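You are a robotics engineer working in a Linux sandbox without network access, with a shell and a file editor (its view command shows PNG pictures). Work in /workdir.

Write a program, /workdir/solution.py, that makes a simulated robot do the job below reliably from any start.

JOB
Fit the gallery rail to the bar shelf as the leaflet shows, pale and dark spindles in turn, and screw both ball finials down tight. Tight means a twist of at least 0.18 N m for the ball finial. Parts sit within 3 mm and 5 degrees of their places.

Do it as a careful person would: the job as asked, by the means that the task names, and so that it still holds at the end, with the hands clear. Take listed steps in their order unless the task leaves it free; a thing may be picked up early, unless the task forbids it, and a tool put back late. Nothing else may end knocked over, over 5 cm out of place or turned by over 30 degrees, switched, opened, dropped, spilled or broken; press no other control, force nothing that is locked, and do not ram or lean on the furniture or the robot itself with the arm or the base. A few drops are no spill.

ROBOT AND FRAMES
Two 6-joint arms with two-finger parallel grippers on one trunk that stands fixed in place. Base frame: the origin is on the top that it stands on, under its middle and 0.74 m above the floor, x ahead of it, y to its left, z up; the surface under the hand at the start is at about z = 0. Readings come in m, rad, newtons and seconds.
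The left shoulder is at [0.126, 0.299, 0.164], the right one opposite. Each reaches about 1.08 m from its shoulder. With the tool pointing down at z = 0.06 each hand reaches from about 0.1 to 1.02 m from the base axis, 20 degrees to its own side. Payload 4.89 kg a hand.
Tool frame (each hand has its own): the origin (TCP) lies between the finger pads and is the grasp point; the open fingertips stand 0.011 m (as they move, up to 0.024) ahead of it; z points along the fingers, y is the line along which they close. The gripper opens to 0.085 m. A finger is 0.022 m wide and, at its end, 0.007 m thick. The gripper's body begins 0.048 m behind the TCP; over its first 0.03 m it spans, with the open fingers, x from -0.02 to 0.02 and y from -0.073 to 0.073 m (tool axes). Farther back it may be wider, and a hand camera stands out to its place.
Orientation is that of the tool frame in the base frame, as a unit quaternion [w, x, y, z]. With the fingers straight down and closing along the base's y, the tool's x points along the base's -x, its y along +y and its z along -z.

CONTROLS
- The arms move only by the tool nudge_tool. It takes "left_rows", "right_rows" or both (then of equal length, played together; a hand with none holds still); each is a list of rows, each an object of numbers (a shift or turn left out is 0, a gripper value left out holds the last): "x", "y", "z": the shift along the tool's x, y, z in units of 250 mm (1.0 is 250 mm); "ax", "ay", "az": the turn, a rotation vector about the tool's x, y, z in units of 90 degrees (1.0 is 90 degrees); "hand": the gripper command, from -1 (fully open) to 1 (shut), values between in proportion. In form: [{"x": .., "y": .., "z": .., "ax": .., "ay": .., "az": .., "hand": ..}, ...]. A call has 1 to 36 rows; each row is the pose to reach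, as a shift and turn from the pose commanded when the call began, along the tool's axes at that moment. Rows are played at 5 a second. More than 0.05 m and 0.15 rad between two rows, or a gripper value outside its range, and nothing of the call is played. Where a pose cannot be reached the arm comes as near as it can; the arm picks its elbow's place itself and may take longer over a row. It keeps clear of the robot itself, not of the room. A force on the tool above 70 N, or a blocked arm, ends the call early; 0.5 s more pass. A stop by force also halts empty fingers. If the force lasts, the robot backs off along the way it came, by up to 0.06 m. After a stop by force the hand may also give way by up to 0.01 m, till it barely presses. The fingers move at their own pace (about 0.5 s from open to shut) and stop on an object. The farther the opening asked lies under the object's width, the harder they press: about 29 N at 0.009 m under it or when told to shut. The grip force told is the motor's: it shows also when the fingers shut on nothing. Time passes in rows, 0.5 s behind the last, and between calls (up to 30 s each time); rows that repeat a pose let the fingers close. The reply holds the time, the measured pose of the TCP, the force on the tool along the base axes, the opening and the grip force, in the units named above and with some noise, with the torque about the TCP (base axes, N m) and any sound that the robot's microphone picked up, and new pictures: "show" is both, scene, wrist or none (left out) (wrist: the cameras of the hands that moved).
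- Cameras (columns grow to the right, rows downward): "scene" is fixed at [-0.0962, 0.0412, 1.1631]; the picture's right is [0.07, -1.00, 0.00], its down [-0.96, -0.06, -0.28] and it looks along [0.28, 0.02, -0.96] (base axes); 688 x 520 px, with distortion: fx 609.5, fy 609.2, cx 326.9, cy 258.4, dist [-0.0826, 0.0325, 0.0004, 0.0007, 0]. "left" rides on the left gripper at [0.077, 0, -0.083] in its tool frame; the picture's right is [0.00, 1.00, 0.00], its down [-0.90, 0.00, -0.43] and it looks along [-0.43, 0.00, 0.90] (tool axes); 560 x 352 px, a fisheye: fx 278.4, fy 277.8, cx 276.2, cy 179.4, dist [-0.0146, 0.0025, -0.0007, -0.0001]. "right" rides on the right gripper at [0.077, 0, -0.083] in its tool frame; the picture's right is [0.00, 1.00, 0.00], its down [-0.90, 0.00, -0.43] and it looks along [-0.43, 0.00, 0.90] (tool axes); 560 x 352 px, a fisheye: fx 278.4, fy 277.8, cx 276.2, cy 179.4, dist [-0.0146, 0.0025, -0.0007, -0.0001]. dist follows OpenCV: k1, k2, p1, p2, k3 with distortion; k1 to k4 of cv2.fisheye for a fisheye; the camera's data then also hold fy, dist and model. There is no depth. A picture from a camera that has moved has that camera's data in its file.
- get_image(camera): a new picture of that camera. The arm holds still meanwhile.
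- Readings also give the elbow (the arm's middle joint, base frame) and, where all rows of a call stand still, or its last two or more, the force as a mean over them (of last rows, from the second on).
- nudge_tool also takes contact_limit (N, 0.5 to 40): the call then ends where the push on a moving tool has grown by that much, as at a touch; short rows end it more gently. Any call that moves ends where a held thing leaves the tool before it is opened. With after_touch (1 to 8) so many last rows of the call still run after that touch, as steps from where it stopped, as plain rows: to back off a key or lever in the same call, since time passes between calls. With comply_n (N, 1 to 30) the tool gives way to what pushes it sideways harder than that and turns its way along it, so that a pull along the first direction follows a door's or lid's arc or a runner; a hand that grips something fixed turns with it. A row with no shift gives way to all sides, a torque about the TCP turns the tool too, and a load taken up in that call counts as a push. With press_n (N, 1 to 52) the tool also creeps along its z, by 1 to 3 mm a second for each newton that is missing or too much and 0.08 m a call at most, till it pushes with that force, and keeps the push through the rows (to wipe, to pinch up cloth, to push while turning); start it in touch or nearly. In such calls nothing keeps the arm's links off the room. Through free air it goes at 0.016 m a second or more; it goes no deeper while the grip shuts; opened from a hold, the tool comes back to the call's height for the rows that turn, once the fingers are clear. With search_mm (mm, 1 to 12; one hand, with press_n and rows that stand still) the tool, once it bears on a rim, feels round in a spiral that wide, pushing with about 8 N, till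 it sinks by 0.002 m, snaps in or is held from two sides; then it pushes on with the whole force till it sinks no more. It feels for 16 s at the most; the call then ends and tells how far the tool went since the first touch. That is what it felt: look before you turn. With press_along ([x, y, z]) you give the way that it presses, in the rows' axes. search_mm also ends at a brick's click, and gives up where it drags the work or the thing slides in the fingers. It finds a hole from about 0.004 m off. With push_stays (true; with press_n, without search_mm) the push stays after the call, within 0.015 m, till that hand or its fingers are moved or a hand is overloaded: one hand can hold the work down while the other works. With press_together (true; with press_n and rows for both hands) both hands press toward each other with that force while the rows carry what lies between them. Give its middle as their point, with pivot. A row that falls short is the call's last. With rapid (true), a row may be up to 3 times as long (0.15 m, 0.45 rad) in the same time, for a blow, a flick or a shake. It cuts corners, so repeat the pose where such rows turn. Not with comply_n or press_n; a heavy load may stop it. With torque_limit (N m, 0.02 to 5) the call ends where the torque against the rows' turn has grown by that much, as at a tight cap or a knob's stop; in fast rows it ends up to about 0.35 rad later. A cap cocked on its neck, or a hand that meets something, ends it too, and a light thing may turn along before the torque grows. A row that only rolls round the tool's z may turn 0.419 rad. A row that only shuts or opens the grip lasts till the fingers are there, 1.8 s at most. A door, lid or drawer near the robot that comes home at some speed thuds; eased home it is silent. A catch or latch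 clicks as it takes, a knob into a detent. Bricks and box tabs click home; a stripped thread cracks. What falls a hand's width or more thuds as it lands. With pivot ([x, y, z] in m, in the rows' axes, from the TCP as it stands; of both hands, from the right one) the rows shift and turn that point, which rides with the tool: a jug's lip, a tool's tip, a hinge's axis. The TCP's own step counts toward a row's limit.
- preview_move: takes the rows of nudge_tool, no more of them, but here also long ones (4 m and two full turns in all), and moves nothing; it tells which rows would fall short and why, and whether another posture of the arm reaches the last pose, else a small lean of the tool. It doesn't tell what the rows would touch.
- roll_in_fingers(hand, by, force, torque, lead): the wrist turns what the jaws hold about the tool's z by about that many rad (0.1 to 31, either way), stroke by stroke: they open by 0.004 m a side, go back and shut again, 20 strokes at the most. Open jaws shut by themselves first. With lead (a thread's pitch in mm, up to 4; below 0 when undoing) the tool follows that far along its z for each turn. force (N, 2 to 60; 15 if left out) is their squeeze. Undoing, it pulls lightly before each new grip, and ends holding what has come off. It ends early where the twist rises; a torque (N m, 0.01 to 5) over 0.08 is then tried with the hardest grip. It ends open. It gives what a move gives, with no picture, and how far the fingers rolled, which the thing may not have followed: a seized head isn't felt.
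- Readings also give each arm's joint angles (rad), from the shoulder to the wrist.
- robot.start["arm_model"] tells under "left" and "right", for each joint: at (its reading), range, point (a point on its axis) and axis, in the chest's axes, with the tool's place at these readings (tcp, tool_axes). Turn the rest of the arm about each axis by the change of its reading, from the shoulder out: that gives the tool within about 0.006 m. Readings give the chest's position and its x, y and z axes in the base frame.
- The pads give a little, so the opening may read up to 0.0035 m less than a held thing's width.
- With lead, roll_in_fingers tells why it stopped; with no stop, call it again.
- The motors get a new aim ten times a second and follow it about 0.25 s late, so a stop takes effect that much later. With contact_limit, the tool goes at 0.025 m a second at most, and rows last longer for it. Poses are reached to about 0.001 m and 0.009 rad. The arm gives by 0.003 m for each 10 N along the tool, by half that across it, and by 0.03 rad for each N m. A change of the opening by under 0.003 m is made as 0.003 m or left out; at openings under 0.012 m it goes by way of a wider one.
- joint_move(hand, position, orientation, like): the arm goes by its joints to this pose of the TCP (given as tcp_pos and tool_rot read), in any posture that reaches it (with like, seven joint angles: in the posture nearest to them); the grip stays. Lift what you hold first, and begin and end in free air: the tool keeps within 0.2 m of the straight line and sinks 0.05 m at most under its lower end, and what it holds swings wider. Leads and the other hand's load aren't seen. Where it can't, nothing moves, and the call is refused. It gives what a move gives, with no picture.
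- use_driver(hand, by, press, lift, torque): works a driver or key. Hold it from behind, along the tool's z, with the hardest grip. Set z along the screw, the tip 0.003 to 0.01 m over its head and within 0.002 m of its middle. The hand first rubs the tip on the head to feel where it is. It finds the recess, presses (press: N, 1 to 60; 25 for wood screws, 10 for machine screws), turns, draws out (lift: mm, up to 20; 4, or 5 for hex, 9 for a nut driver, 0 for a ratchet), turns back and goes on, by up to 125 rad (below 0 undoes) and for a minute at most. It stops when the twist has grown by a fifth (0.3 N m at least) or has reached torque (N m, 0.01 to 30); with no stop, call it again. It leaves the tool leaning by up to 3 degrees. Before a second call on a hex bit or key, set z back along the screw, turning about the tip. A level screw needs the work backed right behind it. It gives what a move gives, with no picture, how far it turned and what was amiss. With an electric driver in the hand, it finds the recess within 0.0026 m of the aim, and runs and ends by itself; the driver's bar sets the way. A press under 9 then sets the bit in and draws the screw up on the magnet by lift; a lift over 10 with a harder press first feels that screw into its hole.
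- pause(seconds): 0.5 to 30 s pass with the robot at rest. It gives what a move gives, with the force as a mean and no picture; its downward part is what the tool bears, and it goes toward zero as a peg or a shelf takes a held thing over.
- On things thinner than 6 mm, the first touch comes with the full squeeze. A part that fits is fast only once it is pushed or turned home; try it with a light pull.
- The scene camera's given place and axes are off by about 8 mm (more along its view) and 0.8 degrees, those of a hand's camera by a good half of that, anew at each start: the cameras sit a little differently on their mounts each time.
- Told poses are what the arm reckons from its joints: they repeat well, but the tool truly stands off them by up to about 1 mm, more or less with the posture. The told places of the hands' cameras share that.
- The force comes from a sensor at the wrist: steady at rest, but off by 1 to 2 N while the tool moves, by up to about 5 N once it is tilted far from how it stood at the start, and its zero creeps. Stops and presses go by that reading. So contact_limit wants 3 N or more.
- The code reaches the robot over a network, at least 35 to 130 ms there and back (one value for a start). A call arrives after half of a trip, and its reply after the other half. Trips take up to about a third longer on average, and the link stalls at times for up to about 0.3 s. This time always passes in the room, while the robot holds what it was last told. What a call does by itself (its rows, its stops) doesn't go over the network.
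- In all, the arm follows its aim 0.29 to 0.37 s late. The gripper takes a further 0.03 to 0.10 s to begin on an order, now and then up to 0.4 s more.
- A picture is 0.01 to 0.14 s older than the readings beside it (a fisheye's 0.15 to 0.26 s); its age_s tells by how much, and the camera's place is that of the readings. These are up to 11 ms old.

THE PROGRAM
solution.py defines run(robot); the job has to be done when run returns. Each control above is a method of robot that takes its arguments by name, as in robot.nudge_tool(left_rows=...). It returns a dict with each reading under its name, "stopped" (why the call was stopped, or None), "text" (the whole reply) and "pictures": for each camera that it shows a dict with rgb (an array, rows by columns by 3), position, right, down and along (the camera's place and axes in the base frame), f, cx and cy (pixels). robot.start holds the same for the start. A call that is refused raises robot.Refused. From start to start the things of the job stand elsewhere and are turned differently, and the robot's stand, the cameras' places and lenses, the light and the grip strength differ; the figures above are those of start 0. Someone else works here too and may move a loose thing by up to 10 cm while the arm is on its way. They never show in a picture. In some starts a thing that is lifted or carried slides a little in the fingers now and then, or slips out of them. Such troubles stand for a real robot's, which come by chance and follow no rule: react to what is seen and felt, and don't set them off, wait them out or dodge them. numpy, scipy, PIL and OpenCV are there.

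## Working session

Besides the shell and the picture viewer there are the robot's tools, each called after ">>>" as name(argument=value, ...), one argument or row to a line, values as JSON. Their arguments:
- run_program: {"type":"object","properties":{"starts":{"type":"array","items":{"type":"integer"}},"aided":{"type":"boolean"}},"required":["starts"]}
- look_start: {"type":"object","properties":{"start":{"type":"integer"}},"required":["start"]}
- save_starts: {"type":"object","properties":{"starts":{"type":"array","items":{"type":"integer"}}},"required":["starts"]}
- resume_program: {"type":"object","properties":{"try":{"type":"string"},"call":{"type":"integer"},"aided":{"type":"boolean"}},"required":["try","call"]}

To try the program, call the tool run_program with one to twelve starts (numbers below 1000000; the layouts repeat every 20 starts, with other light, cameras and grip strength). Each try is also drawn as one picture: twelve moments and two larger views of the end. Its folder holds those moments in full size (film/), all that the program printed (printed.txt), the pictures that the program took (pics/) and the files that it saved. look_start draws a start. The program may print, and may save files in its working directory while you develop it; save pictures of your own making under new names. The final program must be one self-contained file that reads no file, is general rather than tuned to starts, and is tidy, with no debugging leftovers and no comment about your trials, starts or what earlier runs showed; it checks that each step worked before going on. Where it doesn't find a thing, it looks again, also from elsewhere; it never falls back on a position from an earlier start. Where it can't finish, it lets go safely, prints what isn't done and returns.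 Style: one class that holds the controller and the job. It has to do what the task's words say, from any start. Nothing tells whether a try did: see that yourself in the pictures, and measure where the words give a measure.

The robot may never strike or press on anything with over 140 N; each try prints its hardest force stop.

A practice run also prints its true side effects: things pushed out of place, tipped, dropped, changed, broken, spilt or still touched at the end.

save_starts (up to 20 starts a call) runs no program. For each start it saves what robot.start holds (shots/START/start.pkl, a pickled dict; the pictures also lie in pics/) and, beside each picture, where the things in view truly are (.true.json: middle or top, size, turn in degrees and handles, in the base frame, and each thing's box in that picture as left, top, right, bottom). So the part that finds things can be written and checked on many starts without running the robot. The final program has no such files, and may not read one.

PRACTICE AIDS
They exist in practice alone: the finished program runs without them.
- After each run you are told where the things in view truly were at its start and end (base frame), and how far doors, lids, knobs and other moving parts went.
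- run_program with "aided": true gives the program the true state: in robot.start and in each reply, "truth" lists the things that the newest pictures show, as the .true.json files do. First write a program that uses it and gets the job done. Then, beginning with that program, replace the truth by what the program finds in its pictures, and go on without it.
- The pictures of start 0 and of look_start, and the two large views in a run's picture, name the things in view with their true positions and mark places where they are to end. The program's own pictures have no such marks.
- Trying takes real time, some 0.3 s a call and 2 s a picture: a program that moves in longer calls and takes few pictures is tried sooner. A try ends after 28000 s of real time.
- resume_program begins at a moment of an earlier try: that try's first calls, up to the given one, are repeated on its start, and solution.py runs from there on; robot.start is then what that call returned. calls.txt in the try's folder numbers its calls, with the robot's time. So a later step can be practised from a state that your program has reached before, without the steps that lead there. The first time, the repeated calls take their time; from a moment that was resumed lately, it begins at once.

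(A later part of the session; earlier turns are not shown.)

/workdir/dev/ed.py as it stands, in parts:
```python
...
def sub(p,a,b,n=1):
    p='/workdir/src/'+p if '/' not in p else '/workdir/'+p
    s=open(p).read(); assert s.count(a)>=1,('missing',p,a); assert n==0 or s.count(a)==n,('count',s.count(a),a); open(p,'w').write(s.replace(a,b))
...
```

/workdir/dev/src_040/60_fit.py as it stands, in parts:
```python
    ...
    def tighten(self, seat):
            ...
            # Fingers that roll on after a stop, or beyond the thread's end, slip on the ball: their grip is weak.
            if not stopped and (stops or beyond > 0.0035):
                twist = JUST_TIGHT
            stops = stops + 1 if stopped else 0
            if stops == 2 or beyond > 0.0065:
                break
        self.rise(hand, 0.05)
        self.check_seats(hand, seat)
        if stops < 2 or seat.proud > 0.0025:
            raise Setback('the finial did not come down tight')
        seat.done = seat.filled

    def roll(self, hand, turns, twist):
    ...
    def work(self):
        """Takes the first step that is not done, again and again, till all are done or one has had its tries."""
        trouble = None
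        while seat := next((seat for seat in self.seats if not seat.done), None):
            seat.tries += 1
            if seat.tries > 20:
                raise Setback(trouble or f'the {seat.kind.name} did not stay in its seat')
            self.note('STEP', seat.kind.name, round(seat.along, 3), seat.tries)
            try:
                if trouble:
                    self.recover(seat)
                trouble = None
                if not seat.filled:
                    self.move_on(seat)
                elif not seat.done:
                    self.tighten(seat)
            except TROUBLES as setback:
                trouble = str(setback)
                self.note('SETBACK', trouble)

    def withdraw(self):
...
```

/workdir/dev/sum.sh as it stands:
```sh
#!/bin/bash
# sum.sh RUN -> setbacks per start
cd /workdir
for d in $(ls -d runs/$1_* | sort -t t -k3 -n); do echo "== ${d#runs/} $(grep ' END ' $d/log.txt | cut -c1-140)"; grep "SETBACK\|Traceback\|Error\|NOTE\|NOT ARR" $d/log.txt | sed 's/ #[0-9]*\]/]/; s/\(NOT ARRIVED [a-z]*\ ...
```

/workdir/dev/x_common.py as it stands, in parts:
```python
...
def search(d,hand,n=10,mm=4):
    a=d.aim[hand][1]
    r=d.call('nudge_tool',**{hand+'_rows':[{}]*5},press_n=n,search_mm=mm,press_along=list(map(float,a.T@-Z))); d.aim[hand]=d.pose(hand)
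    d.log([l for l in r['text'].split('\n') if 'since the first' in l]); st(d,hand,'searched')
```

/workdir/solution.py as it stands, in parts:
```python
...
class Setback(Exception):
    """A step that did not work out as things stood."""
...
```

View /workdir/runs/040_start700/film.png

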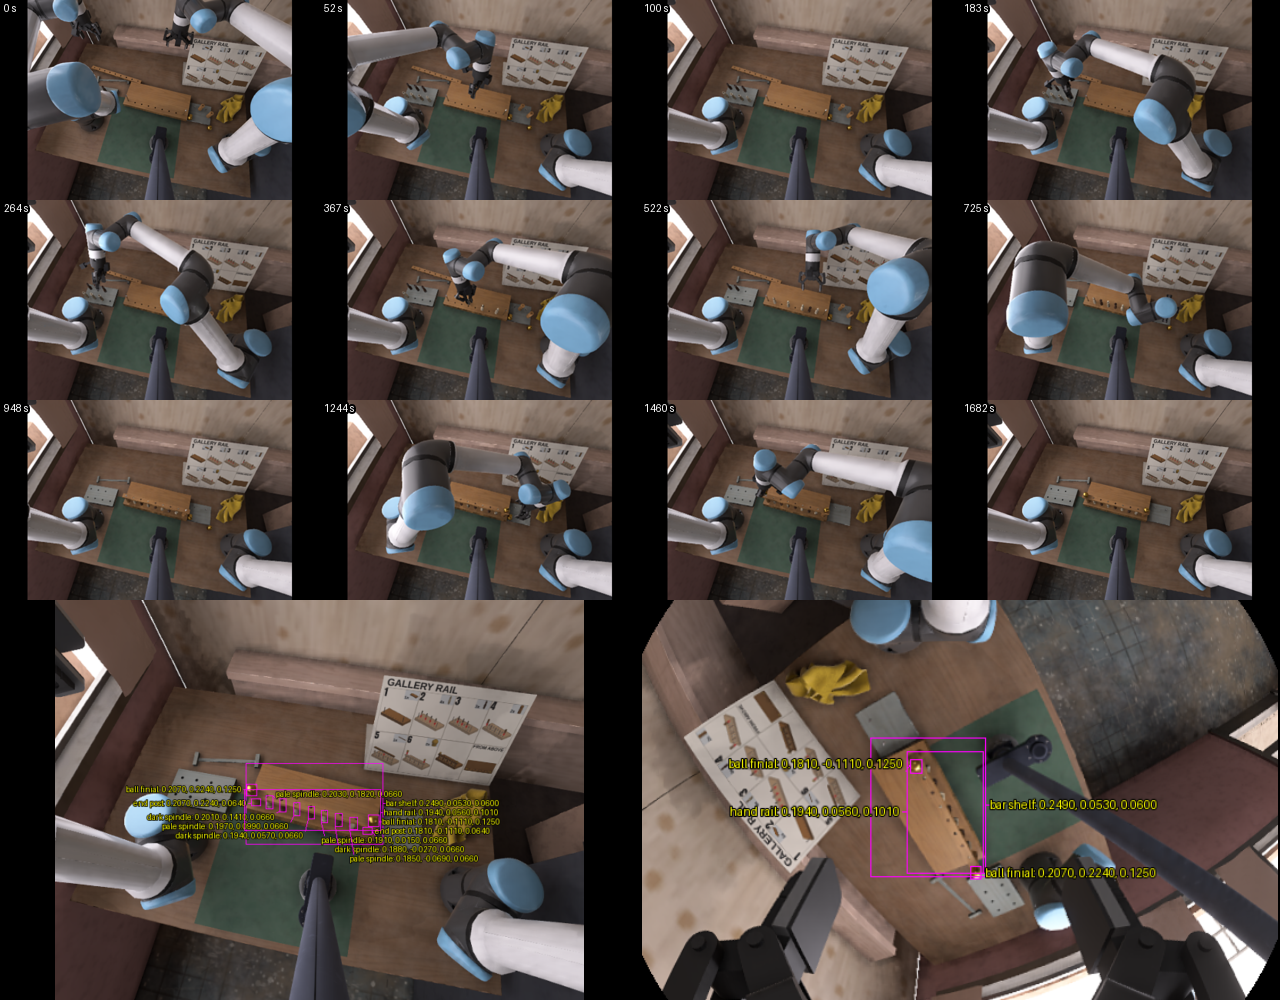

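```bash
cd /workdir && cat runs/040_start700/printed.txt; tail -22 runs/040_start700/calls.txt | cut -c1-200; ls runs/040_start700/pics | tail -4
```

```text
445 1461.3 s nudge_tool
446 1464.6 s nudge_tool
447 1465.9 s nudge_tool
448 1467.7 s nudge_tool
449 1473.1 s nudge_tool
450 1473.2 s get_image
451 1478.8 s nudge_tool
452 1478.9 s get_image
453 1480.2 s nudge_tool
454 1483.0 s nudge_tool
455 1527.0 s roll_in_fingers
456 1579.8 s roll_in_fingers
457 1631.1 s roll_in_fingers
458 1643.6 s roll_in_fingers
459 1655.9 s roll_in_fingers
460 1657.7 s nudge_tool
461 1665.8 s nudge_tool
462 1673.8 s nudge_tool
463 1675.2 s nudge_tool
464 1675.3 s get_image
465 1677.0 s nudge_tool
466 1682.3 s nudge_tool
508_right.json
508_right.png
522_right.json
522_right.png
```

```bash
cd /workdir/dev && grep -n -B2 -A3 "trouble = str(setback)" ../src/60_fit.py; grep -n -B3 -A2 "seat.done = seat.filled" ../src/60_fit.py; python - <<'E'
from ed import *
sub('60_fit.py','''                trouble = str(setback)
''','''                trouble = str(setback)
                print(f'Setback with the {seat.kind.name}: {trouble}.')
''')
sub('60_fit.py','''        if stops < 2 or seat.proud > 0.0025:
            raise Setback('the finial did not come down tight')
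        seat.done = seat.filled
''','''        if stops < 2 or not seat.filled or seat.proud > 0.0025:
            raise Setback('the finial did not come down tight')
        seat.done = True
        print(f'A ball finial is down and tight at {twist} N m.')
''')
E
cd .. && dev/mk.sh job.py && (cd dev && timeout 500 python t19.py 3 | tail -3); python dev/final.py /workdir/solution.py && python -c "import solution" && md5sum solution.py && rm -rf dev/src_041 && cp -r src dev/src_041
```

```text
316-                    self.tighten(seat)
317-            except TROUBLES as setback:
318:                trouble = str(setback)
319-                self.note('SETBACK', trouble)
320-
321-    def withdraw(self):
198-        self.check_seats(hand, seat)
199-        if stops < 2 or seat.proud > 0.0025:
200-            raise Setback('the finial did not come down tight')
201:        seat.done = seat.filled
202-
203-    def roll(self, hand, turns, twist):
52 [[ 0.018  -0.0237]]
[] []
3 3701 11s []
unused: ['run', '__init__']
long: []
1943 lines
efed4cc45f7574a58c67aff26eace082  solution.py
```

>>> run_program(
  starts=[701,702,703,704,705,706,707,708,709,710],
)

```text
start 701: the program ran to its end; ended at 1586 s after 488 calls; force stops 0; side effects: none; picture: runs/041_start701/film.png
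truly, at the start (base frame, m): bar shelf middle [0.221, 0.035, 0.06], turned -91.0 degrees; pale spindle middle [0.24, 0.44, 0.053], turned -90.0 degrees; dark spindle middle [0.3, 0.44, 0.053], turned -90.0 degrees; pale spindle middle [0.24, 0.39, 0.053], turned -90.0 degrees; dark spindle middle [0.3, 0.39, 0.053], turned -90.0 degrees; pale spindle middle [0.24, 0.34, 0.053], turned -90.0 degrees; dark spindle middle [0.3, 0.34, 0.053], turned -90.0 degrees; pale spindle middle [0.24, 0.29, 0.053], turned -90.0 degrees; end post middle [0.326, -0.253, 0.039], turned 171.0 degrees; end post middle [0.223, -0.191, 0.039], turned -77.0 degrees; hand rail middle [0.426, 0.419, 0.015], turned 81.0 degrees; ball finial middle [0.276, -0.198, 0.022], turned -133.0 degrees; ball finial middle [0.266, -0.366, 0.013], turned -108.0 degrees; rail rest middle [0.394, 0.368, 0.007], turned -88.0 degrees; gallery rail leaflet middle [0.566, -0.35, 0.133], turned -89.0 degrees; spindle block middle [0.27, 0.365, 0.011], turned -90.0 degrees
truly, at the end (base frame, m): bar shelf middle [0.22, 0.034, 0.06], turned -92.0 degrees; pale spindle middle [0.168, 0.161, 0.066], turned -105.0 degrees; dark spindle middle [0.167, 0.12, 0.066], turned -90.0 degrees; pale spindle middle [0.166, 0.078, 0.066], turned -15.0 degrees; dark spindle middle [0.164, 0.035, 0.066], turned -91.0 degrees; pale spindle middle [0.163, -0.007, 0.066], turned -105.0 degrees; dark spindle middle [0.162, -0.048, 0.066], turned -75.0 degrees; pale spindle middle [0.161, -0.09, 0.066], turned 15.0 degrees; end post middle [0.169, 0.203, 0.064], turned 175.0 degrees; end post middle [0.161, -0.132, 0.064], turned -67.0 degrees; hand rail middle [0.165, 0.035, 0.101], turned -92.0 degrees; ball finial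 middle [0.16, -0.132, 0.125], turned -48.0 degrees; ball finial middle [0.169, 0.204, 0.125], turned 132.0 degrees
Setback with the ball finial: the left arm was stopped on its way: stopped in row 8 (left hand): the held thing left the tool; the commanded pose is now the measured one.
A ball finial is down and tight at 0.27 N m.
Setback with the ball finial: the ball finial was not where it had been.
A ball finial is down and tight at 0.27 N m.

start 702: the program ran to its end; ended at 1626 s after 447 calls; force stops 0; side effects: none; picture: runs/041_start702/film.png
truly, at the start (base frame, m): bar shelf middle [0.182, 0.046, 0.06], turned -93.0 degrees; pale spindle middle [0.209, 0.453, 0.053], turned -93.0 degrees; dark spindle middle [0.269, 0.449, 0.053], turned -93.0 degrees; pale spindle middle [0.206, 0.403, 0.053], turned -93.0 degrees; dark spindle middle [0.266, 0.399, 0.053], turned -93.0 degrees; pale spindle middle [0.203, 0.353, 0.053], turned -93.0 degrees; dark spindle middle [0.263, 0.349, 0.053], turned -93.0 degrees; pale spindle middle [0.2, 0.303, 0.053], turned -93.0 degrees; end post middle [0.317, -0.32, 0.011], turned -98.0 degrees; end post middle [0.147, -0.319, 0.03], turned -116.0 degrees; hand rail middle [0.354, 0.383, 0.021], turned -90.0 degrees; ball finial middle [0.147, -0.173, 0.013], turned 118.0 degrees; ball finial middle [0.243, -0.174, 0.017], turned 107.0 degrees; gallery rail leaflet middle [0.508, -0.335, 0.133], turned -94.0 degrees; net curtain middle [0.541, 0.629, 0.67], its own corners [[0.422, 0.64, 0.17], [0.641, 0.635, 0.163], [0.663, 0.631, 1.163], [0.44, 0.628, 1.17]], 1% lying open; rail rest middle [0.354, 0.383, 0.007], turned -90.0 degrees
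truly, at the end (base frame, m): bar shelf middle [0.181, 0.047, 0.06], turned -93.0 degrees; pale spindle middle [0.133, 0.176, 0.066], turned -94.0 degrees; dark spindle middle [0.131, 0.134, 0.066], turned -139.0 degrees; pale spindle middle [0.129, 0.092, 0.066], turned -10.0 degrees; dark spindle middle [0.126, 0.05, 0.066], turned 34.0 degrees; pale spindle middle [0.124, 0.008, 0.066], turned -36.0 degrees; dark spindle middle [0.122, -0.034, 0.066], turned 176.0 degrees; pale spindle middle [0.12, -0.076, 0.066], turned -34.0 degrees; end post middle [0.135, 0.218, 0.064], turned 176.0 degrees; end post middle [0.118, -0.118, 0.064], turned -88.0 degrees; hand rail middle [0.127, 0.05, 0.101], turned -93.0 degrees; ball finial middle [0.135, 0.218, 0.125], turned -158.0 degrees; ball finial middle [0.118, -0.118, 0.125], turned 97.0 degrees
A ball finial is down and tight at 0.27 N m.
A ball finial is down and tight at 0.22 N m.

start 703: the program ran to its end; ended at 1619 s after 471 calls; force stops 0; side effects: none; picture: runs/041_start703/film.png
truly, at the start (base frame, m): bar shelf middle [0.211, 0.082, 0.06], turned -94.0 degrees; pale spindle middle [0.19, 0.49, 0.053], turned -90.0 degrees; dark spindle middle [0.25, 0.49, 0.053], turned -90.0 degrees; pale spindle middle [0.19, 0.44, 0.053], turned -90.0 degrees; dark spindle middle [0.25, 0.44, 0.053], turned -90.0 degrees; pale spindle middle [0.19, 0.39, 0.053], turned -90.0 degrees; dark spindle middle [0.25, 0.39, 0.053], turned -90.0 degrees; pale spindle middle [0.19, 0.34, 0.053], turned -90.0 degrees; end post middle [0.23, -0.258, 0.039], turned 47.0 degrees; end post middle [0.228, -0.126, 0.036], turned 63.0 degrees; hand rail middle [0.371, 0.391, 0.021], turned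 -96.0 degrees; ball finial middle [0.17, -0.266, 0.022], turned -159.0 degrees; ball finial middle [0.279, -0.319, 0.013], turned -88.0 degrees; rail rest middle [0.371, 0.391, 0.007], turned -96.0 degrees; spindle block middle [0.22, 0.415, 0.011], turned -90.0 degrees; gallery rail leaflet middle [0.509, -0.282, 0.133], turned -91.0 degrees
truly, at the end (base frame, m): bar shelf middle [0.208, 0.084, 0.06], turned -95.0 degrees; pale spindle middle [0.157, 0.13, 0.066], turned -32.0 degrees; dark spindle middle [0.153, 0.088, 0.066], turned -150.0 degrees; pale spindle middle [0.15, 0.046, 0.066], turned -12.0 degrees; dark spindle middle [0.147, 0.004, 0.066], turned 75.0 degrees; pale spindle middle [0.143, -0.038, 0.066], turned 30.0 degrees; end post middle [0.14, -0.079, 0.064], turned -30.0 degrees; hand rail middle [0.154, 0.088, 0.101], turned -95.0 degrees; ball finial middle [0.14, -0.079, 0.125], turned 176.0 degrees; ball finial middle [0.167, 0.256, 0.125], turned -132.0 degrees
A ball finial is down and tight at 0.27 N m.
A ball finial is down and tight at 0.27 N m.

start 704: the program ran to its end; ended at 1909 s after 577 calls; force stops 0; side effects: none; picture: runs/041_start704/film.png
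truly, at the start (base frame, m): bar shelf middle [0.168, 0.087, 0.06], turned -97.0 degrees; pale spindle middle [0.195, 0.342, 0.053], turned -88.0 degrees; end post middle [0.29, -0.29, 0.03], turned -153.0 degrees; end post middle [0.256, -0.19, 0.039], turned 26.0 degrees; hand rail middle [0.325, 0.378, 0.012], turned -88.0 degrees; ball finial middle [0.176, -0.211, 0.022], turned -95.0 degrees; ball finial middle [0.129, -0.237, 0.013], turned 161.0 degrees; gallery rail leaflet middle [0.505, -0.295, 0.133], turned -90.0 degrees; yellow duster middle [0.306, -0.41, 0.023], its own corners [[0.299, -0.472, 0.001], [0.39, -0.487, 0.001], [0.306, -0.361, 0.044], [0.216, -0.341, 0.001]], 22% lying open
truly, at the end (base frame, m): bar shelf middle [0.165, 0.085, 0.06], turned -97.0 degrees; pale spindle middle [0.116, 0.133, 0.066], turned -13.0 degrees; dark spindle middle [0.121, 0.175, 0.066], turned 60.0 degrees; pale spindle middle [0.106, 0.05, 0.066], turned -58.0 degrees; dark spindle middle [0.11, 0.092, 0.066], turned 17.0 degrees; pale spindle middle [0.095, -0.033, 0.066], turned -43.0 degrees; dark spindle middle [0.1, 0.009, 0.066], turned 2.0 degrees; pale spindle middle [0.126, 0.217, 0.066], turned -42.0 degrees; end post middle [0.089, -0.075, 0.064], turned 60.0 degrees; end post middle [0.131, 0.259, 0.064], turned 67.0 degrees; hand rail middle [0.111, 0.091, 0.101], turned -97.0 degrees; ball finial middle [0.09, -0.075, 0.125], turned 129.0 degrees; ball finial middle [0.132, 0.259, 0.125], turned -117.0 degrees
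Setback with the pale spindle: the pale spindle could not be brought to its seat.
Setback with the pale spindle: the fingers stopped 11 mm short of the pale spindle.
Setback with the end post: the left arm was stopped on its way: stopped in row 25 (left hand): the held thing left the tool; the commanded pose is now the measured one.
Setback with the end post: the fingers stopped 5 mm short of the end post.
Setback with the end post: the fingers stopped 7 mm short of the end post.
A ball finial is down and tight at 0.27 N m.
A ball finial is down and tight at 0.27 N m.

start 705: the program ran to its end; ended at 1057 s after 329 calls; force stops 0; side effects: none; picture: runs/041_start705/film.png
truly, at the start (base frame, m): bar shelf middle [0.188, 0.096, 0.06], turned -92.0 degrees; end post middle [0.307, -0.118, 0.011], turned -24.0 degrees; end post middle [0.245, -0.322, 0.013], turned -169.0 degrees; hand rail middle [0.371, 0.475, 0.021], turned 79.0 degrees; ball finial middle [0.166, -0.168, 0.022], turned -67.0 degrees; gallery rail leaflet middle [0.508, -0.274, 0.133], turned -93.0 degrees; rail rest middle [0.348, 0.388, 0.007], turned -91.0 degrees; yellow duster middle [0.305, -0.411, 0.022], its own corners [[0.299, -0.473, 0.001], [0.39, -0.486, 0.001], [0.304, -0.36, 0.042], [0.217, -0.341, 0.001]], 22% lying open
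truly, at the end (base frame, m): bar shelf middle [0.188, 0.096, 0.06], turned -92.0 degrees; pale spindle middle [0.211, 0.251, 0.043], turned -67.0 degrees; dark spindle middle [0.268, 0.498, 0.053], turned -95.0 degrees; pale spindle middle [0.131, 0.056, 0.066], turned -49.0 degrees; dark spindle middle [0.263, 0.448, 0.053], turned -95.0 degrees; pale spindle middle [0.049, 0.057, 0.009], turned -160.0 degrees; dark spindle middle [0.259, 0.398, 0.053], turned -95.0 degrees; pale spindle middle [0.128, -0.028, 0.066], turned -5.0 degrees; end post middle [0.307, -0.118, 0.011], turned -24.0 degrees; end post middle [0.245, -0.322, 0.013], turned -169.0 degrees; hand rail middle [0.371, 0.475, 0.021], turned 79.0 degrees; ball finial middle [0.166, -0.168, 0.022], turned -67.0 degrees; ball finial middle [0.152, -0.288, 0.015], turned -114.0 degrees
Setback with the pale spindle: the right arm was stopped on its way: stopped in row 30 (right hand): the held thing left the tool; the commanded pose is now the measured one.
Setback with the pale spindle: no way was found to take the pale spindle.
Setback with the pale spindle: no way was found to take the pale spindle.
Setback with the pale spindle: no way was found to take the pale spindle.
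Setback with the pale spindle: no way was found to take the pale spindle.
Setback with the pale spindle: no way was found to take the pale spindle.
Setback with the pale spindle: no way was found to take the pale spindle.
Setback with the pale spindle: no way was found to take the pale spindle.
Setback with the pale spindle: no way was found to take the pale spindle.
Setback with the pale spindle: no way was found to take the pale spindle.
Setback with the pale spindle: no way was found to take the pale spindle.
Setback with the pale spindle: no way was found to take the pale spindle.
Setback with the pale spindle: no way was found to take the pale spindle.
Setback with the pale spindle: no way was found to take the pale spindle.
Setback with the pale spindle: no way was found to take the pale spindle.
Setback with the pale spindle: no way was found to take the pale spindle.
Setback with the pale spindle: no way was found to take the pale spindle.
Setback with the pale spindle: no way was found to take the pale spindle.
Setback with the pale spindle: no way was found to take the pale spindle.
Setback with the pale spindle: no way was found to take the pale spindle.
Stopped: no way was found to take the pale spindle. Not done: pale spindle, pale spindle, dark spindle, dark spindle, dark spindle, end post, end post, hand rail, ball finial, ball finial.

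start 706: the program ran to its end; ended at 1713 s after 526 calls; force stops 0; side effects: none; picture: runs/041_start706/film.png
truly, at the start (base frame, m): bar shelf middle [0.206, -0.01, 0.06], turned -84.0 degrees; pale spindle middle [0.2, 0.393, 0.053], turned -87.0 degrees; dark spindle middle [0.26, 0.396, 0.053], turned -87.0 degrees; pale spindle middle [0.203, 0.343, 0.053], turned -87.0 degrees; dark spindle middle [0.262, 0.346, 0.053], turned -87.0 degrees; pale spindle middle [0.205, 0.293, 0.053], turned -87.0 degrees; dark spindle middle [0.265, 0.296, 0.053], turned -87.0 degrees; pale spindle middle [0.208, 0.243, 0.053], turned -87.0 degrees; end post middle [0.25, -0.298, 0.039], turned -78.0 degrees; end post middle [0.227, -0.425, 0.012], turned 175.0 degrees; hand rail middle [0.371, 0.364, 0.021], turned 90.0 degrees; ball finial middle [0.164, -0.26, 0.022], turned 28.0 degrees; ball finial middle [0.217, -0.242, 0.022], turned 125.0 degrees; gallery rail leaflet middle [0.511, -0.275, 0.133], turned -87.0 degrees; rail rest middle [0.363, 0.298, 0.007], turned -86.0 degrees; yellow duster middle [0.305, -0.51, 0.022], its own corners [[0.299, -0.573, 0.001], [0.39, -0.586, 0.001], [0.304, -0.46, 0.042], [0.219, -0.446, 0.001]], 23% lying open
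truly, at the end (base frame, m): bar shelf middle [0.205, -0.011, 0.06], turned -85.0 degrees; pale spindle middle [0.138, 0.109, 0.066], turned -87.0 degrees; dark spindle middle [0.142, 0.067, 0.066], turned 106.0 degrees; pale spindle middle [0.146, 0.025, 0.066], turned -147.0 degrees; dark spindle middle [0.151, -0.017, 0.066], turned -56.0 degrees; pale spindle middle [0.154, -0.058, 0.066], turned -117.0 degrees; dark spindle middle [0.158, -0.1, 0.066], turned 33.0 degrees; pale spindle middle [0.162, -0.142, 0.066], turned 78.0 degrees; end post middle [0.166, -0.184, 0.064], turned -31.0 degrees; end post middle [0.135, 0.151, 0.064], turned -60.0 degrees; hand rail middle [0.15, -0.017, 0.101], turned 95.0 degrees; ball finial middle [0.134, 0.151, 0.125], turned 20.0 degrees; ball finial middle [0.166, -0.184, 0.125], turned -161.0 degrees
Setback with the ball finial: the part slipped from the fingers.
A ball finial is down and tight at 0.27 N m.
Setback with the ball finial: the part slipped from the fingers.
Setback with the ball finial: the part slipped from the fingers.
A ball finial is down and tight at 0.27 N m.

start 707: the program ran to its end; ended at 1612 s after 457 calls; force stops 0; side effects: none; picture: runs/041_start707/film.png
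truly, at the start (base frame, m): bar shelf middle [0.165, 0.094, 0.06], turned 95.0 degrees; pale spindle middle [0.209, 0.503, 0.053], turned -93.0 degrees; dark spindle middle [0.269, 0.5, 0.053], turned -93.0 degrees; pale spindle middle [0.206, 0.453, 0.053], turned -93.0 degrees; dark spindle middle [0.266, 0.45, 0.053], turned -93.0 degrees; pale spindle middle [0.204, 0.403, 0.053], turned -93.0 degrees; dark spindle middle [0.264, 0.4, 0.053], turned -93.0 degrees; pale spindle middle [0.201, 0.353, 0.053], turned -93.0 degrees; end post middle [0.318, -0.155, 0.011], turned -92.0 degrees; end post middle [0.256, -0.219, 0.039], turned 54.0 degrees; hand rail middle [0.394, 0.392, 0.012], turned -88.0 degrees; ball finial middle [0.175, -0.191, 0.022], turned -47.0 degrees; ball finial middle [0.145, -0.284, 0.013], turned 85.0 degrees; rail rest middle [0.344, 0.322, 0.007], turned -92.0 degrees; gallery rail leaflet middle [0.508, -0.276, 0.133], turned -93.0 degrees; spindle block middle [0.235, 0.426, 0.011], turned -93.0 degrees
truly, at the end (base frame, m): bar shelf middle [0.164, 0.095, 0.06], turned 95.0 degrees; pale spindle middle [0.208, 0.225, 0.066], turned -78.0 degrees; dark spindle middle [0.211, 0.184, 0.066], turned 58.0 degrees; pale spindle middle [0.215, 0.142, 0.066], turned -17.0 degrees; dark spindle middle [0.218, 0.1, 0.066], turned -123.0 degrees; pale spindle middle [0.222, 0.058, 0.066], turned -18.0 degrees; dark spindle middle [0.226, 0.016, 0.066], turned -122.0 degrees; pale spindle middle [0.229, -0.026, 0.066], turned 102.0 degrees; end post middle [0.204, 0.268, 0.064], turned -60.0 degrees; end post middle [0.232, -0.068, 0.064], turned 115.0 degrees; hand rail middle [0.219, 0.1, 0.101], turned -85.0 degrees; ball finial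 middle [0.233, -0.068, 0.125], turned 7.0 degrees; ball finial middle [0.205, 0.267, 0.125], turned -167.0 degrees
A ball finial is down and tight at 0.27 N m.
A ball finial is down and tight at 0.27 N m.

start 708: the program ran to its end; ended at 1379 s after 418 calls; force stops 0; side effects: none; picture: runs/041_start708/film.png
truly, at the start (base frame, m): bar shelf middle [0.215, 0.044, 0.06], turned -103.0 degrees; pale spindle middle [0.24, 0.44, 0.053], turned -90.0 degrees; dark spindle middle [0.3, 0.44, 0.053], turned -90.0 degrees; pale spindle middle [0.24, 0.39, 0.053], turned -90.0 degrees; dark spindle middle [0.3, 0.39, 0.053], turned -90.0 degrees; pale spindle middle [0.24, 0.34, 0.053], turned -90.0 degrees; dark spindle middle [0.3, 0.34, 0.053], turned -90.0 degrees; pale spindle middle [0.24, 0.29, 0.053], turned -90.0 degrees; end post middle [0.232, -0.381, 0.011], turned 1.0 degrees; end post middle [0.32, -0.311, 0.039], turned 83.0 degrees; hand rail middle [0.389, 0.405, 0.021], turned -89.0 degrees; ball finial middle [0.24, -0.225, 0.026], turned -90.0 degrees; ball finial middle [0.367, -0.18, 0.013], turned 78.0 degrees; gallery rail leaflet middle [0.566, -0.291, 0.133], turned -93.0 degrees; net curtain middle [0.591, 0.629, 0.67], its own corners [[0.472, 0.64, 0.17], [0.691, 0.635, 0.163], [0.713, 0.631, 1.163], [0.49, 0.628, 1.17]], 1% lying open; rail rest middle [0.389, 0.405, 0.007], turned -89.0 degrees
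truly, at the end (base frame, m): bar shelf middle [0.213, 0.045, 0.06], turned -103.0 degrees; pale spindle middle [0.189, 0.18, 0.066], turned -105.0 degrees; dark spindle middle [0.179, 0.139, 0.066], turned -76.0 degrees; pale spindle middle [0.169, 0.098, 0.066], turned -15.0 degrees; dark spindle middle [0.16, 0.057, 0.066], turned 136.0 degrees; pale spindle middle [0.15, 0.016, 0.066], turned -61.0 degrees; dark spindle middle [0.14, -0.024, 0.066], turned -90.0 degrees; pale spindle middle [0.131, -0.065, 0.066], turned -1.0 degrees; end post middle [0.199, 0.221, 0.064], turned -60.0 degrees; end post middle [0.121, -0.106, 0.064], turned 177.0 degrees; hand rail middle [0.159, 0.057, 0.101], turned -103.0 degrees; ball finial middle [0.121, -0.106, 0.125], turned -53.0 degrees; ball finial middle [0.198, 0.221, 0.125], turned -78.0 degrees
A ball finial is down and tight at 0.27 N m.
A ball finial is down and tight at 0.27 N m.

start 709: the program ran to its end; ended at 1483 s after 431 calls; force stops 0; side effects: none; picture: runs/041_start709/film.png
truly, at the start (base frame, m): bar shelf middle [0.205, 0.094, 0.06], turned -88.0 degrees; pale spindle middle [0.19, 0.49, 0.053], turned -90.0 degrees; dark spindle middle [0.25, 0.49, 0.053], turned -90.0 degrees; pale spindle middle [0.19, 0.44, 0.053], turned -90.0 degrees; dark spindle middle [0.25, 0.44, 0.053], turned -90.0 degrees; pale spindle middle [0.19, 0.39, 0.053], turned -90.0 degrees; dark spindle middle [0.25, 0.39, 0.053], turned -90.0 degrees; pale spindle middle [0.19, 0.34, 0.053], turned -90.0 degrees; end post middle [0.27, -0.18, 0.039], turned 9.0 degrees; end post middle [0.259, -0.267, 0.039], turned -94.0 degrees; hand rail middle [0.381, 0.412, 0.021], turned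 -86.0 degrees; ball finial middle [0.171, -0.155, 0.022], turned 130.0 degrees; ball finial middle [0.293, -0.143, 0.017], turned -11.0 degrees; spindle block middle [0.22, 0.415, 0.011], turned -90.0 degrees; rail rest middle [0.381, 0.412, 0.007], turned -86.0 degrees; gallery rail leaflet middle [0.503, -0.275, 0.133], turned -92.0 degrees
truly, at the end (base frame, m): bar shelf middle [0.203, 0.096, 0.06], turned -88.0 degrees; dark spindle middle [0.145, 0.179, 0.066], turned 57.0 degrees; pale spindle middle [0.147, 0.136, 0.066], turned -15.0 degrees; dark spindle middle [0.148, 0.095, 0.066], turned 30.0 degrees; pale spindle middle [0.149, 0.053, 0.066], turned -15.0 degrees; dark spindle middle [0.151, 0.011, 0.066], turned 75.0 degrees; pale spindle middle [0.152, -0.031, 0.066], turned 30.0 degrees; end post middle [0.153, -0.073, 0.064], turned 69.0 degrees; hand rail middle [0.148, 0.095, 0.101], turned -88.0 degrees; ball finial middle [0.143, 0.262, 0.125], turned -49.0 degrees; ball finial middle [0.153, -0.073, 0.125], turned 10.0 degrees
Setback with the pale spindle: the fingers stopped 9 mm short of the pale spindle.
A ball finial is down and tight at 0.27 N m.
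A ball finial is down and tight at 0.27 N m.

start 710: the program ran to its end; ended at 1477 s after 427 calls; force stops 0; side effects: none; picture: runs/041_start710/film.png
truly, at the start (base frame, m): bar shelf middle [0.18, 0.083, 0.06], turned -94.0 degrees; pale spindle middle [0.208, 0.492, 0.053], turned -91.0 degrees; dark spindle middle [0.268, 0.491, 0.053], turned -91.0 degrees; pale spindle middle [0.207, 0.442, 0.053], turned -91.0 degrees; dark spindle middle [0.267, 0.441, 0.053], turned -91.0 degrees; pale spindle middle [0.206, 0.392, 0.053], turned -91.0 degrees; dark spindle middle [0.266, 0.391, 0.053], turned -91.0 degrees; pale spindle middle [0.205, 0.342, 0.053], turned -91.0 degrees; end post middle [0.248, -0.196, 0.039], turned 0.0 degrees; end post middle [0.269, -0.277, 0.039], turned 56.0 degrees; hand rail middle [0.36, 0.338, 0.021], turned -100.0 degrees; ball finial middle [0.168, -0.267, 0.022], turned -71.0 degrees; ball finial middle [0.3, -0.198, 0.013], turned -14.0 degrees; gallery rail leaflet middle [0.522, -0.286, 0.133], turned -91.0 degrees; rail rest middle [0.36, 0.338, 0.007], turned -100.0 degrees; spindle block middle [0.237, 0.416, 0.011], turned -91.0 degrees
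truly, at the end (base frame, m): bar shelf middle [0.178, 0.083, 0.06], turned -95.0 degrees; pale spindle middle [0.113, -0.038, 0.066], turned 14.0 degrees; end post middle [0.11, -0.08, 0.064], turned -2.0 degrees; hand rail middle [0.123, 0.087, 0.101], turned -95.0 degrees; ball finial middle [0.11, -0.08, 0.125], turned -82.0 degrees; ball finial middle [0.137, 0.255, 0.125], turned -7.0 degrees
A ball finial is down and tight at 0.27 N m.
A ball finial is down and tight at 0.27 N m.
```

```bash
cd /workdir && md5sum solution.py; ls runs/041_start705/pics | grep png | tr '\n' ' ' | cut -c1-900; echo; sed -n '85,150p' runs/041_start705/calls.txt | awk '{printf "%s:%s%s ", $1,$2,($4=="get_image"?"I":"")}'
```

```text
efed4cc45f7574a58c67aff26eace082  solution.py
000_left.png 000_right.png 000_scene.png 009_left.png 011_left.png 014_left.png 021_left.png 024_left.png 027_left.png 029_left.png 031_left.png 036_left.png 041_right.png 043_right.png 046_right.png 050_right.png 053_right.png 055_right.png 058_right.png 060_right.png 062_right.png 065_right.png 069_right.png 071_right.png 075_right.png 081_right.png 093_right.png 095_right.png 099_right.png 103_right.png 107_right.png 112_right.png 125_right.png 127_right.png 129_right.png 133_right.png 135_right.png 137_right.png 139_right.png 142_right.png 145_right.png 147_right.png 150_right.png 155_right.png 167_right.png 169_right.png 172_right.png 175_right.png 177_right.png 187_right.png 189_right.png 191_right.png 194_right.png 197_right.png 199_right.png 201_right.png 203_right.png 207_right.png 209_right.png 212_right.png 216_right.png 219_right.png 222_right.png 225_right.png 228_right.png 

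85:264.1 86:264.1I 87:265.4 88:268.6 89:269.9 90:271.8 91:273.8 92:275.6 93:278.4 94:279.4 95:281.1 96:283.3 97:283.4I 98:284.9 99:285.0I 100:290.2 101:290.3I 102:298.2 103:300.9 104:300.9I 105:305.8 106:305.9I 107:307.8 108:307.8I 109:309.3 110:309.4I 111:317.0 112:317.1I 113:325.2 114:327.9 115:327.9I 116:330.2 117:330.3I 118:338.3 119:338.4I 120:341.4 121:342.5 122:344.2 123:349.2 124:349.3I 125:350.6 126:351.8 127:352.9 128:356.2 129:357.4 130:359.3 131:362.1 132:362.9 133:364.6 134:367.0 135:367.1I 136:372.2 137:372.2I 138:376.9 139:377.0I 140:384.9 141:386.0 142:386.0I 143:388.7 144:388.7I 145:391.8 146:392.9 147:394.5 148:401.1 149:402.2 150:403.1 
```

```bash
cd /workdir && python - <<'E'
import cv2,glob,numpy as np
rows=[]
for s in (703,709,710):
    P=sorted(glob.glob(f'runs/041_start{s}/pics/*.png'))
    rows.append(cv2.imread(P[-1]))
    F=sorted(glob.glob(f'runs/041_start{s}/film/*.png'))
    print(P[-1],F[-1],cv2.imread(F[-1]).shape)
cv2.imwrite('v/a.png',np.hstack(rows))
E
```

```text
runs/041_start703/pics/527_right.png runs/041_start703/film/11_1619s.png (400, 640, 3)
runs/041_start709/pics/484_right.png runs/041_start709/film/11_1483s.png (400, 640, 3)
runs/041_start710/pics/480_right.png runs/041_start710/film/11_1477s.png (400, 640, 3)
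```

View /workdir/v/a.png

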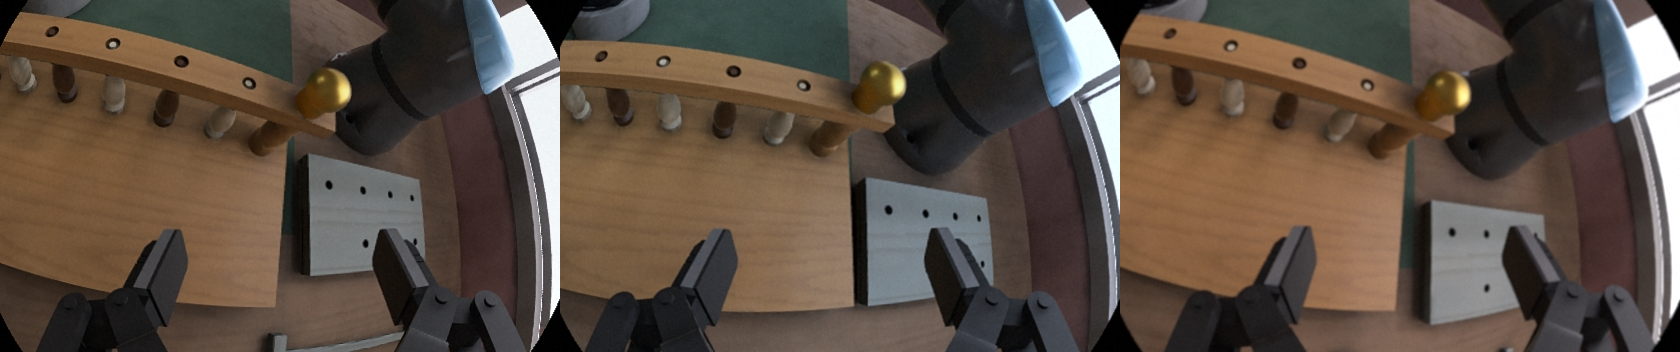

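```bash
cd /workdir && sed -n '150,200p' runs/041_start705/calls.txt | awk '{printf "%s:%s%s ", $1,$2,($4=="get_image"?"I":"")}'; python - <<'E'
import cv2,glob,numpy as np
ims=[]
for n in (93,107,112,125,127,129,133,139,147,150,155,167,169,172,175,177,187,189,191,194):
    im=cv2.resize(cv2.imread(f'runs/041_start705/pics/{n:03d}_right.png'),None,fx=.68,fy=.68,interpolation=cv2.INTER_AREA)
    cv2.putText(im,str(n),(5,20),0,.7,(0,255,255),2); ims.append(im)
cv2.imwrite('v/a.png',np.vstack([np.hstack(ims[i:i+4]) for i in range(0,20,4)]))
E
```

```text
150:403.1 151:404.5 152:406.6 153:406.6I 154:408.2 155:408.2I 156:411.9 157:411.9I 158:419.8 159:420.9 160:420.9I 161:427.8 162:427.8I 163:429.9 164:429.9I 165:437.2 166:437.5I 167:444.3 168:444.4I 169:452.3 170:453.1 171:453.2I 172:457.9 173:457.9I 174:466.5 175:470.3 176:470.4I 177:478.3 178:481.5 179:481.6I 180:489.5 181:490.3 182:490.4I 183:498.9 184:502.7 185:502.7I 186:510.6 187:510.6I 188:518.5 189:521.6 190:521.7I 191:530.1 192:534.1 193:534.1I 194:542.0 195:545.3 196:545.3I 197:553.2 198:554.1 199:554.1I 200:562.2 
```

View /workdir/v/a.png

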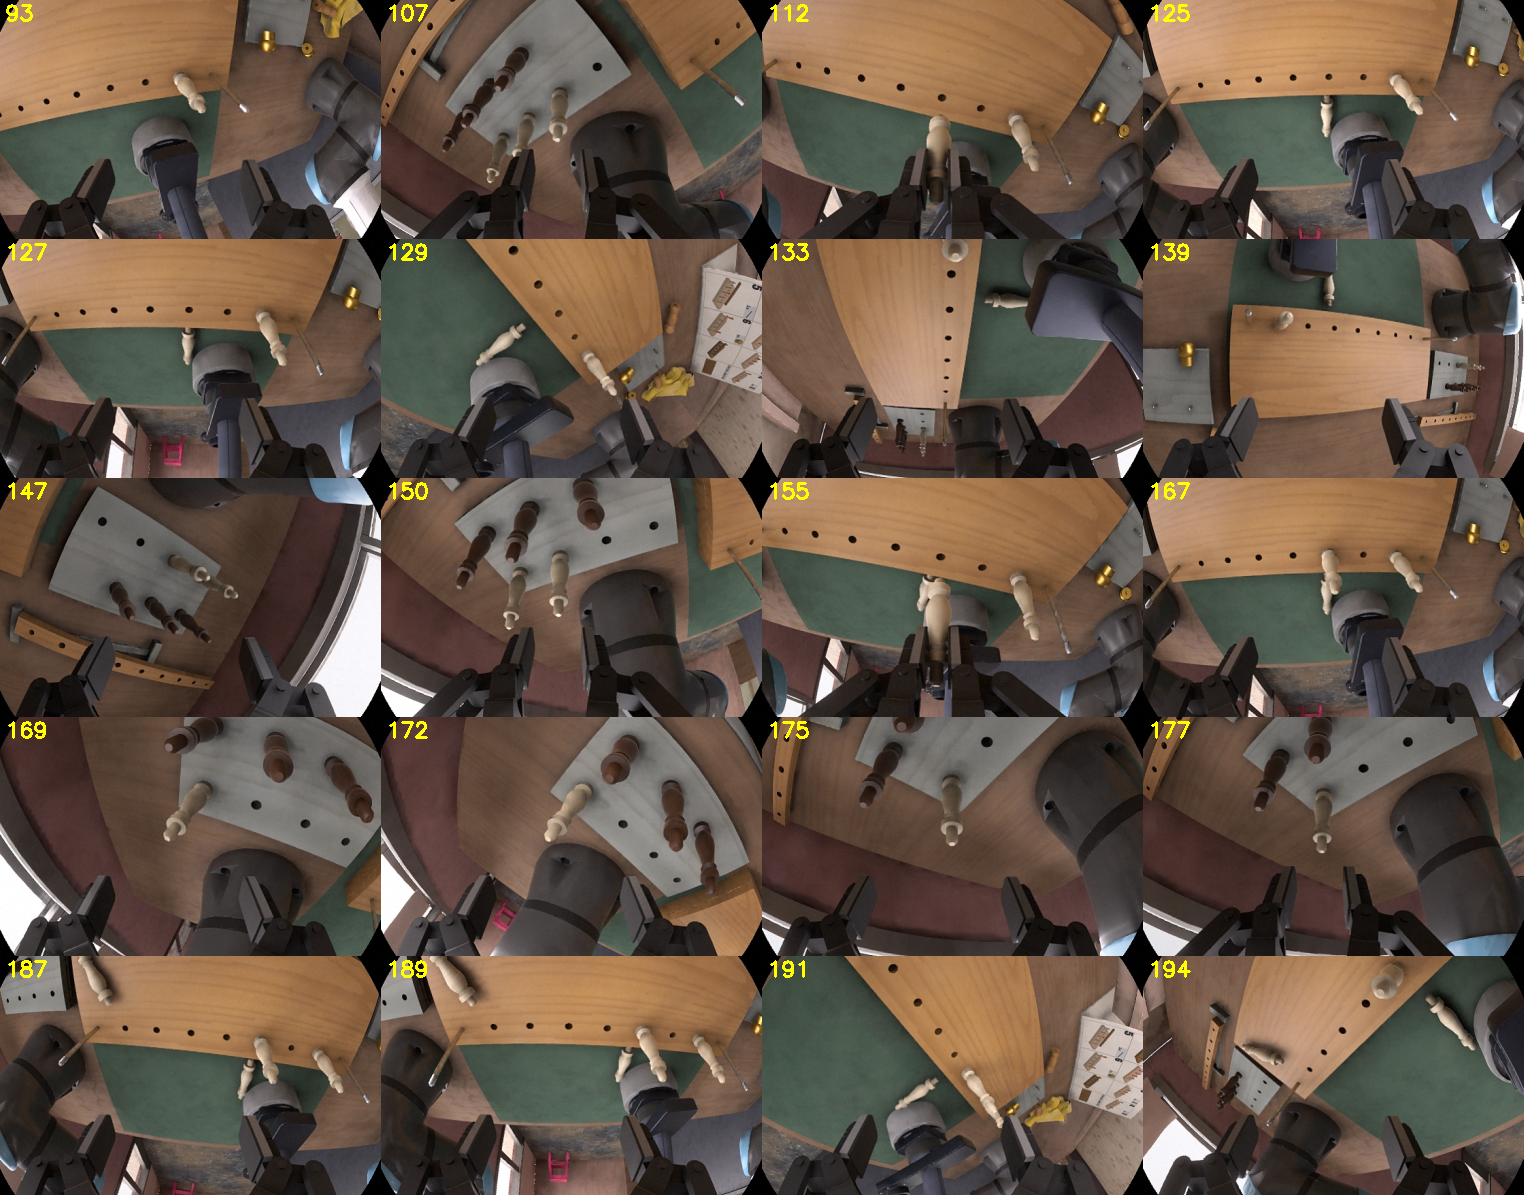

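```bash
cd /workdir && python - <<'E'
import glob,re,numpy as np
rows=[]
for d in sorted(glob.glob('runs/02[56]_*')+glob.glob('runs/034_*')+glob.glob('runs/03[789]_*')):
    L=[l for l in open(d+'/allcalls.txt')]
    def parse(l):
        m=re.search(r'\} \[([^\]]*)\] \[([^\]]*)\] \[([^\]]*)\] ([0-9.]+)',l)
        return m and (np.array(m[1].split(),float),np.array(m[2].split(),float),np.array(m[3].split(),float),float(m[4]))
    for a,b in zip(L,L[1:]):
        A,B=parse(a),parse(b)
        if A and B and "'contact_limit'" in a and 0.009<A[3]<0.019 and 0.022<B[3]<0.027 and A[0][2]>75 and 'nudge_tool' in b:
            rows.append((d[5:],a.split()[0],A[1],A[2],'stopped' in a,A[3],B[0]-A[0],B[1]))
F=np.array([r[2] for r in rows]); print(len(rows),'stopped share',np.mean([r[4] for r in rows]))
print('Fz pct',np.percentile(F[:,2],[5,25,50,75,95,99,100]),'Fxy',np.percentile(np.hypot(F[:,0],F[:,1]),[50,95,99,100]))
for r in rows:
    if r[0]=='026_start25' or np.linalg.norm(r[2])>7: print(r)
E
dev/sum.sh 026 110 | grep -A8 start25; grep -n "seat .*spindle" runs/026_start25/log.txt | awk '$(NF-1)<0.2' | head -3
```

```text
361 stopped share 0.6980609418282548
Fz pct [-0.4   0.4   0.9   3.4   6.3   6.84  7.9 ] Fxy [0.86023253 2.22036033 3.00908489 3.92937654]
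('025_start24', '64', array([-0.8, -1.5,  6.9]), array([ 8., -4.,  0.]), False, 0.0145, array([0.1, 1.1, 0.8]), array([0.3, 4.4, 1.7]))
('025_start24', '234', array([-0.3, -1.6,  7.9]), array([31.,  8., -3.]), False, 0.0145, array([0., 0., 0.]), array([ 0.7, -0.8,  1.9]))
('025_start30', '65', array([ 0.1, -1.6,  7.5]), array([7., 7., 0.]), False, 0.0144, array([ 0. ,  0. , -0.1]), array([ 0.8, -0.6,  1.2]))
('025_start30', '91', array([-0.8, -2.5,  6.7]), array([12., -2., -1.]), False, 0.0144, array([ 0. ,  0. , -0.1]), array([-0.2, -0.9,  0.8]))
('025_start30', '115', array([-0.8, -1.4,  7.1]), array([ 5., -2.,  4.]), False, 0.0144, array([ 0. ,  0. , -0.1]), array([-0.1, -0.1,  0.7]))
('026_start25', '67', array([-0.7, -1. , -0.1]), array([16., -8., -1.]), True, 0.0145, array([0., 0., 0.]), array([-0.7, -1.1,  0. ]))
('026_start25', '95', array([-0.4, -0.9,  1. ]), array([16., -8., -3.]), True, 0.0145, array([0., 0., 0.]), array([-0.3, -1.3,  0.2]))
('026_start25', '124', array([-0.7, -1.3,  0.3]), array([18., -5., -6.]), True, 0.0145, array([0., 0., 0.]), array([-0.3, -1.6, -0.5]))
('026_start25', '161', array([ 0.3, -0.9,  0.4]), array([ 8.,  6., -6.]), True, 0.0145, array([ 0. ,  0. , -0.1]), array([ 0.2, -1.1, -0.1]))
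== 026_start25 [749 1660 #316] END [('p', 2, True), ('p', 15, False), ('d', 0, False), ('d', 0, False), ('d', 0, False), ('e', 0, False), ('e', 0, False), 
  127 NOTE heard: thud 
  205 SETBACK no loose pale spindle was found x14
== 026_start26 [469 1606 #129] END [('e', 2, True), ('b', 3, np.True_), ('b', 5, np.True_)]
  398 SETBACK the fingers stopped 26 mm short of the ball finial 
63:[128 352 #36]   seat pale spindle -0.042 0.0 0
```

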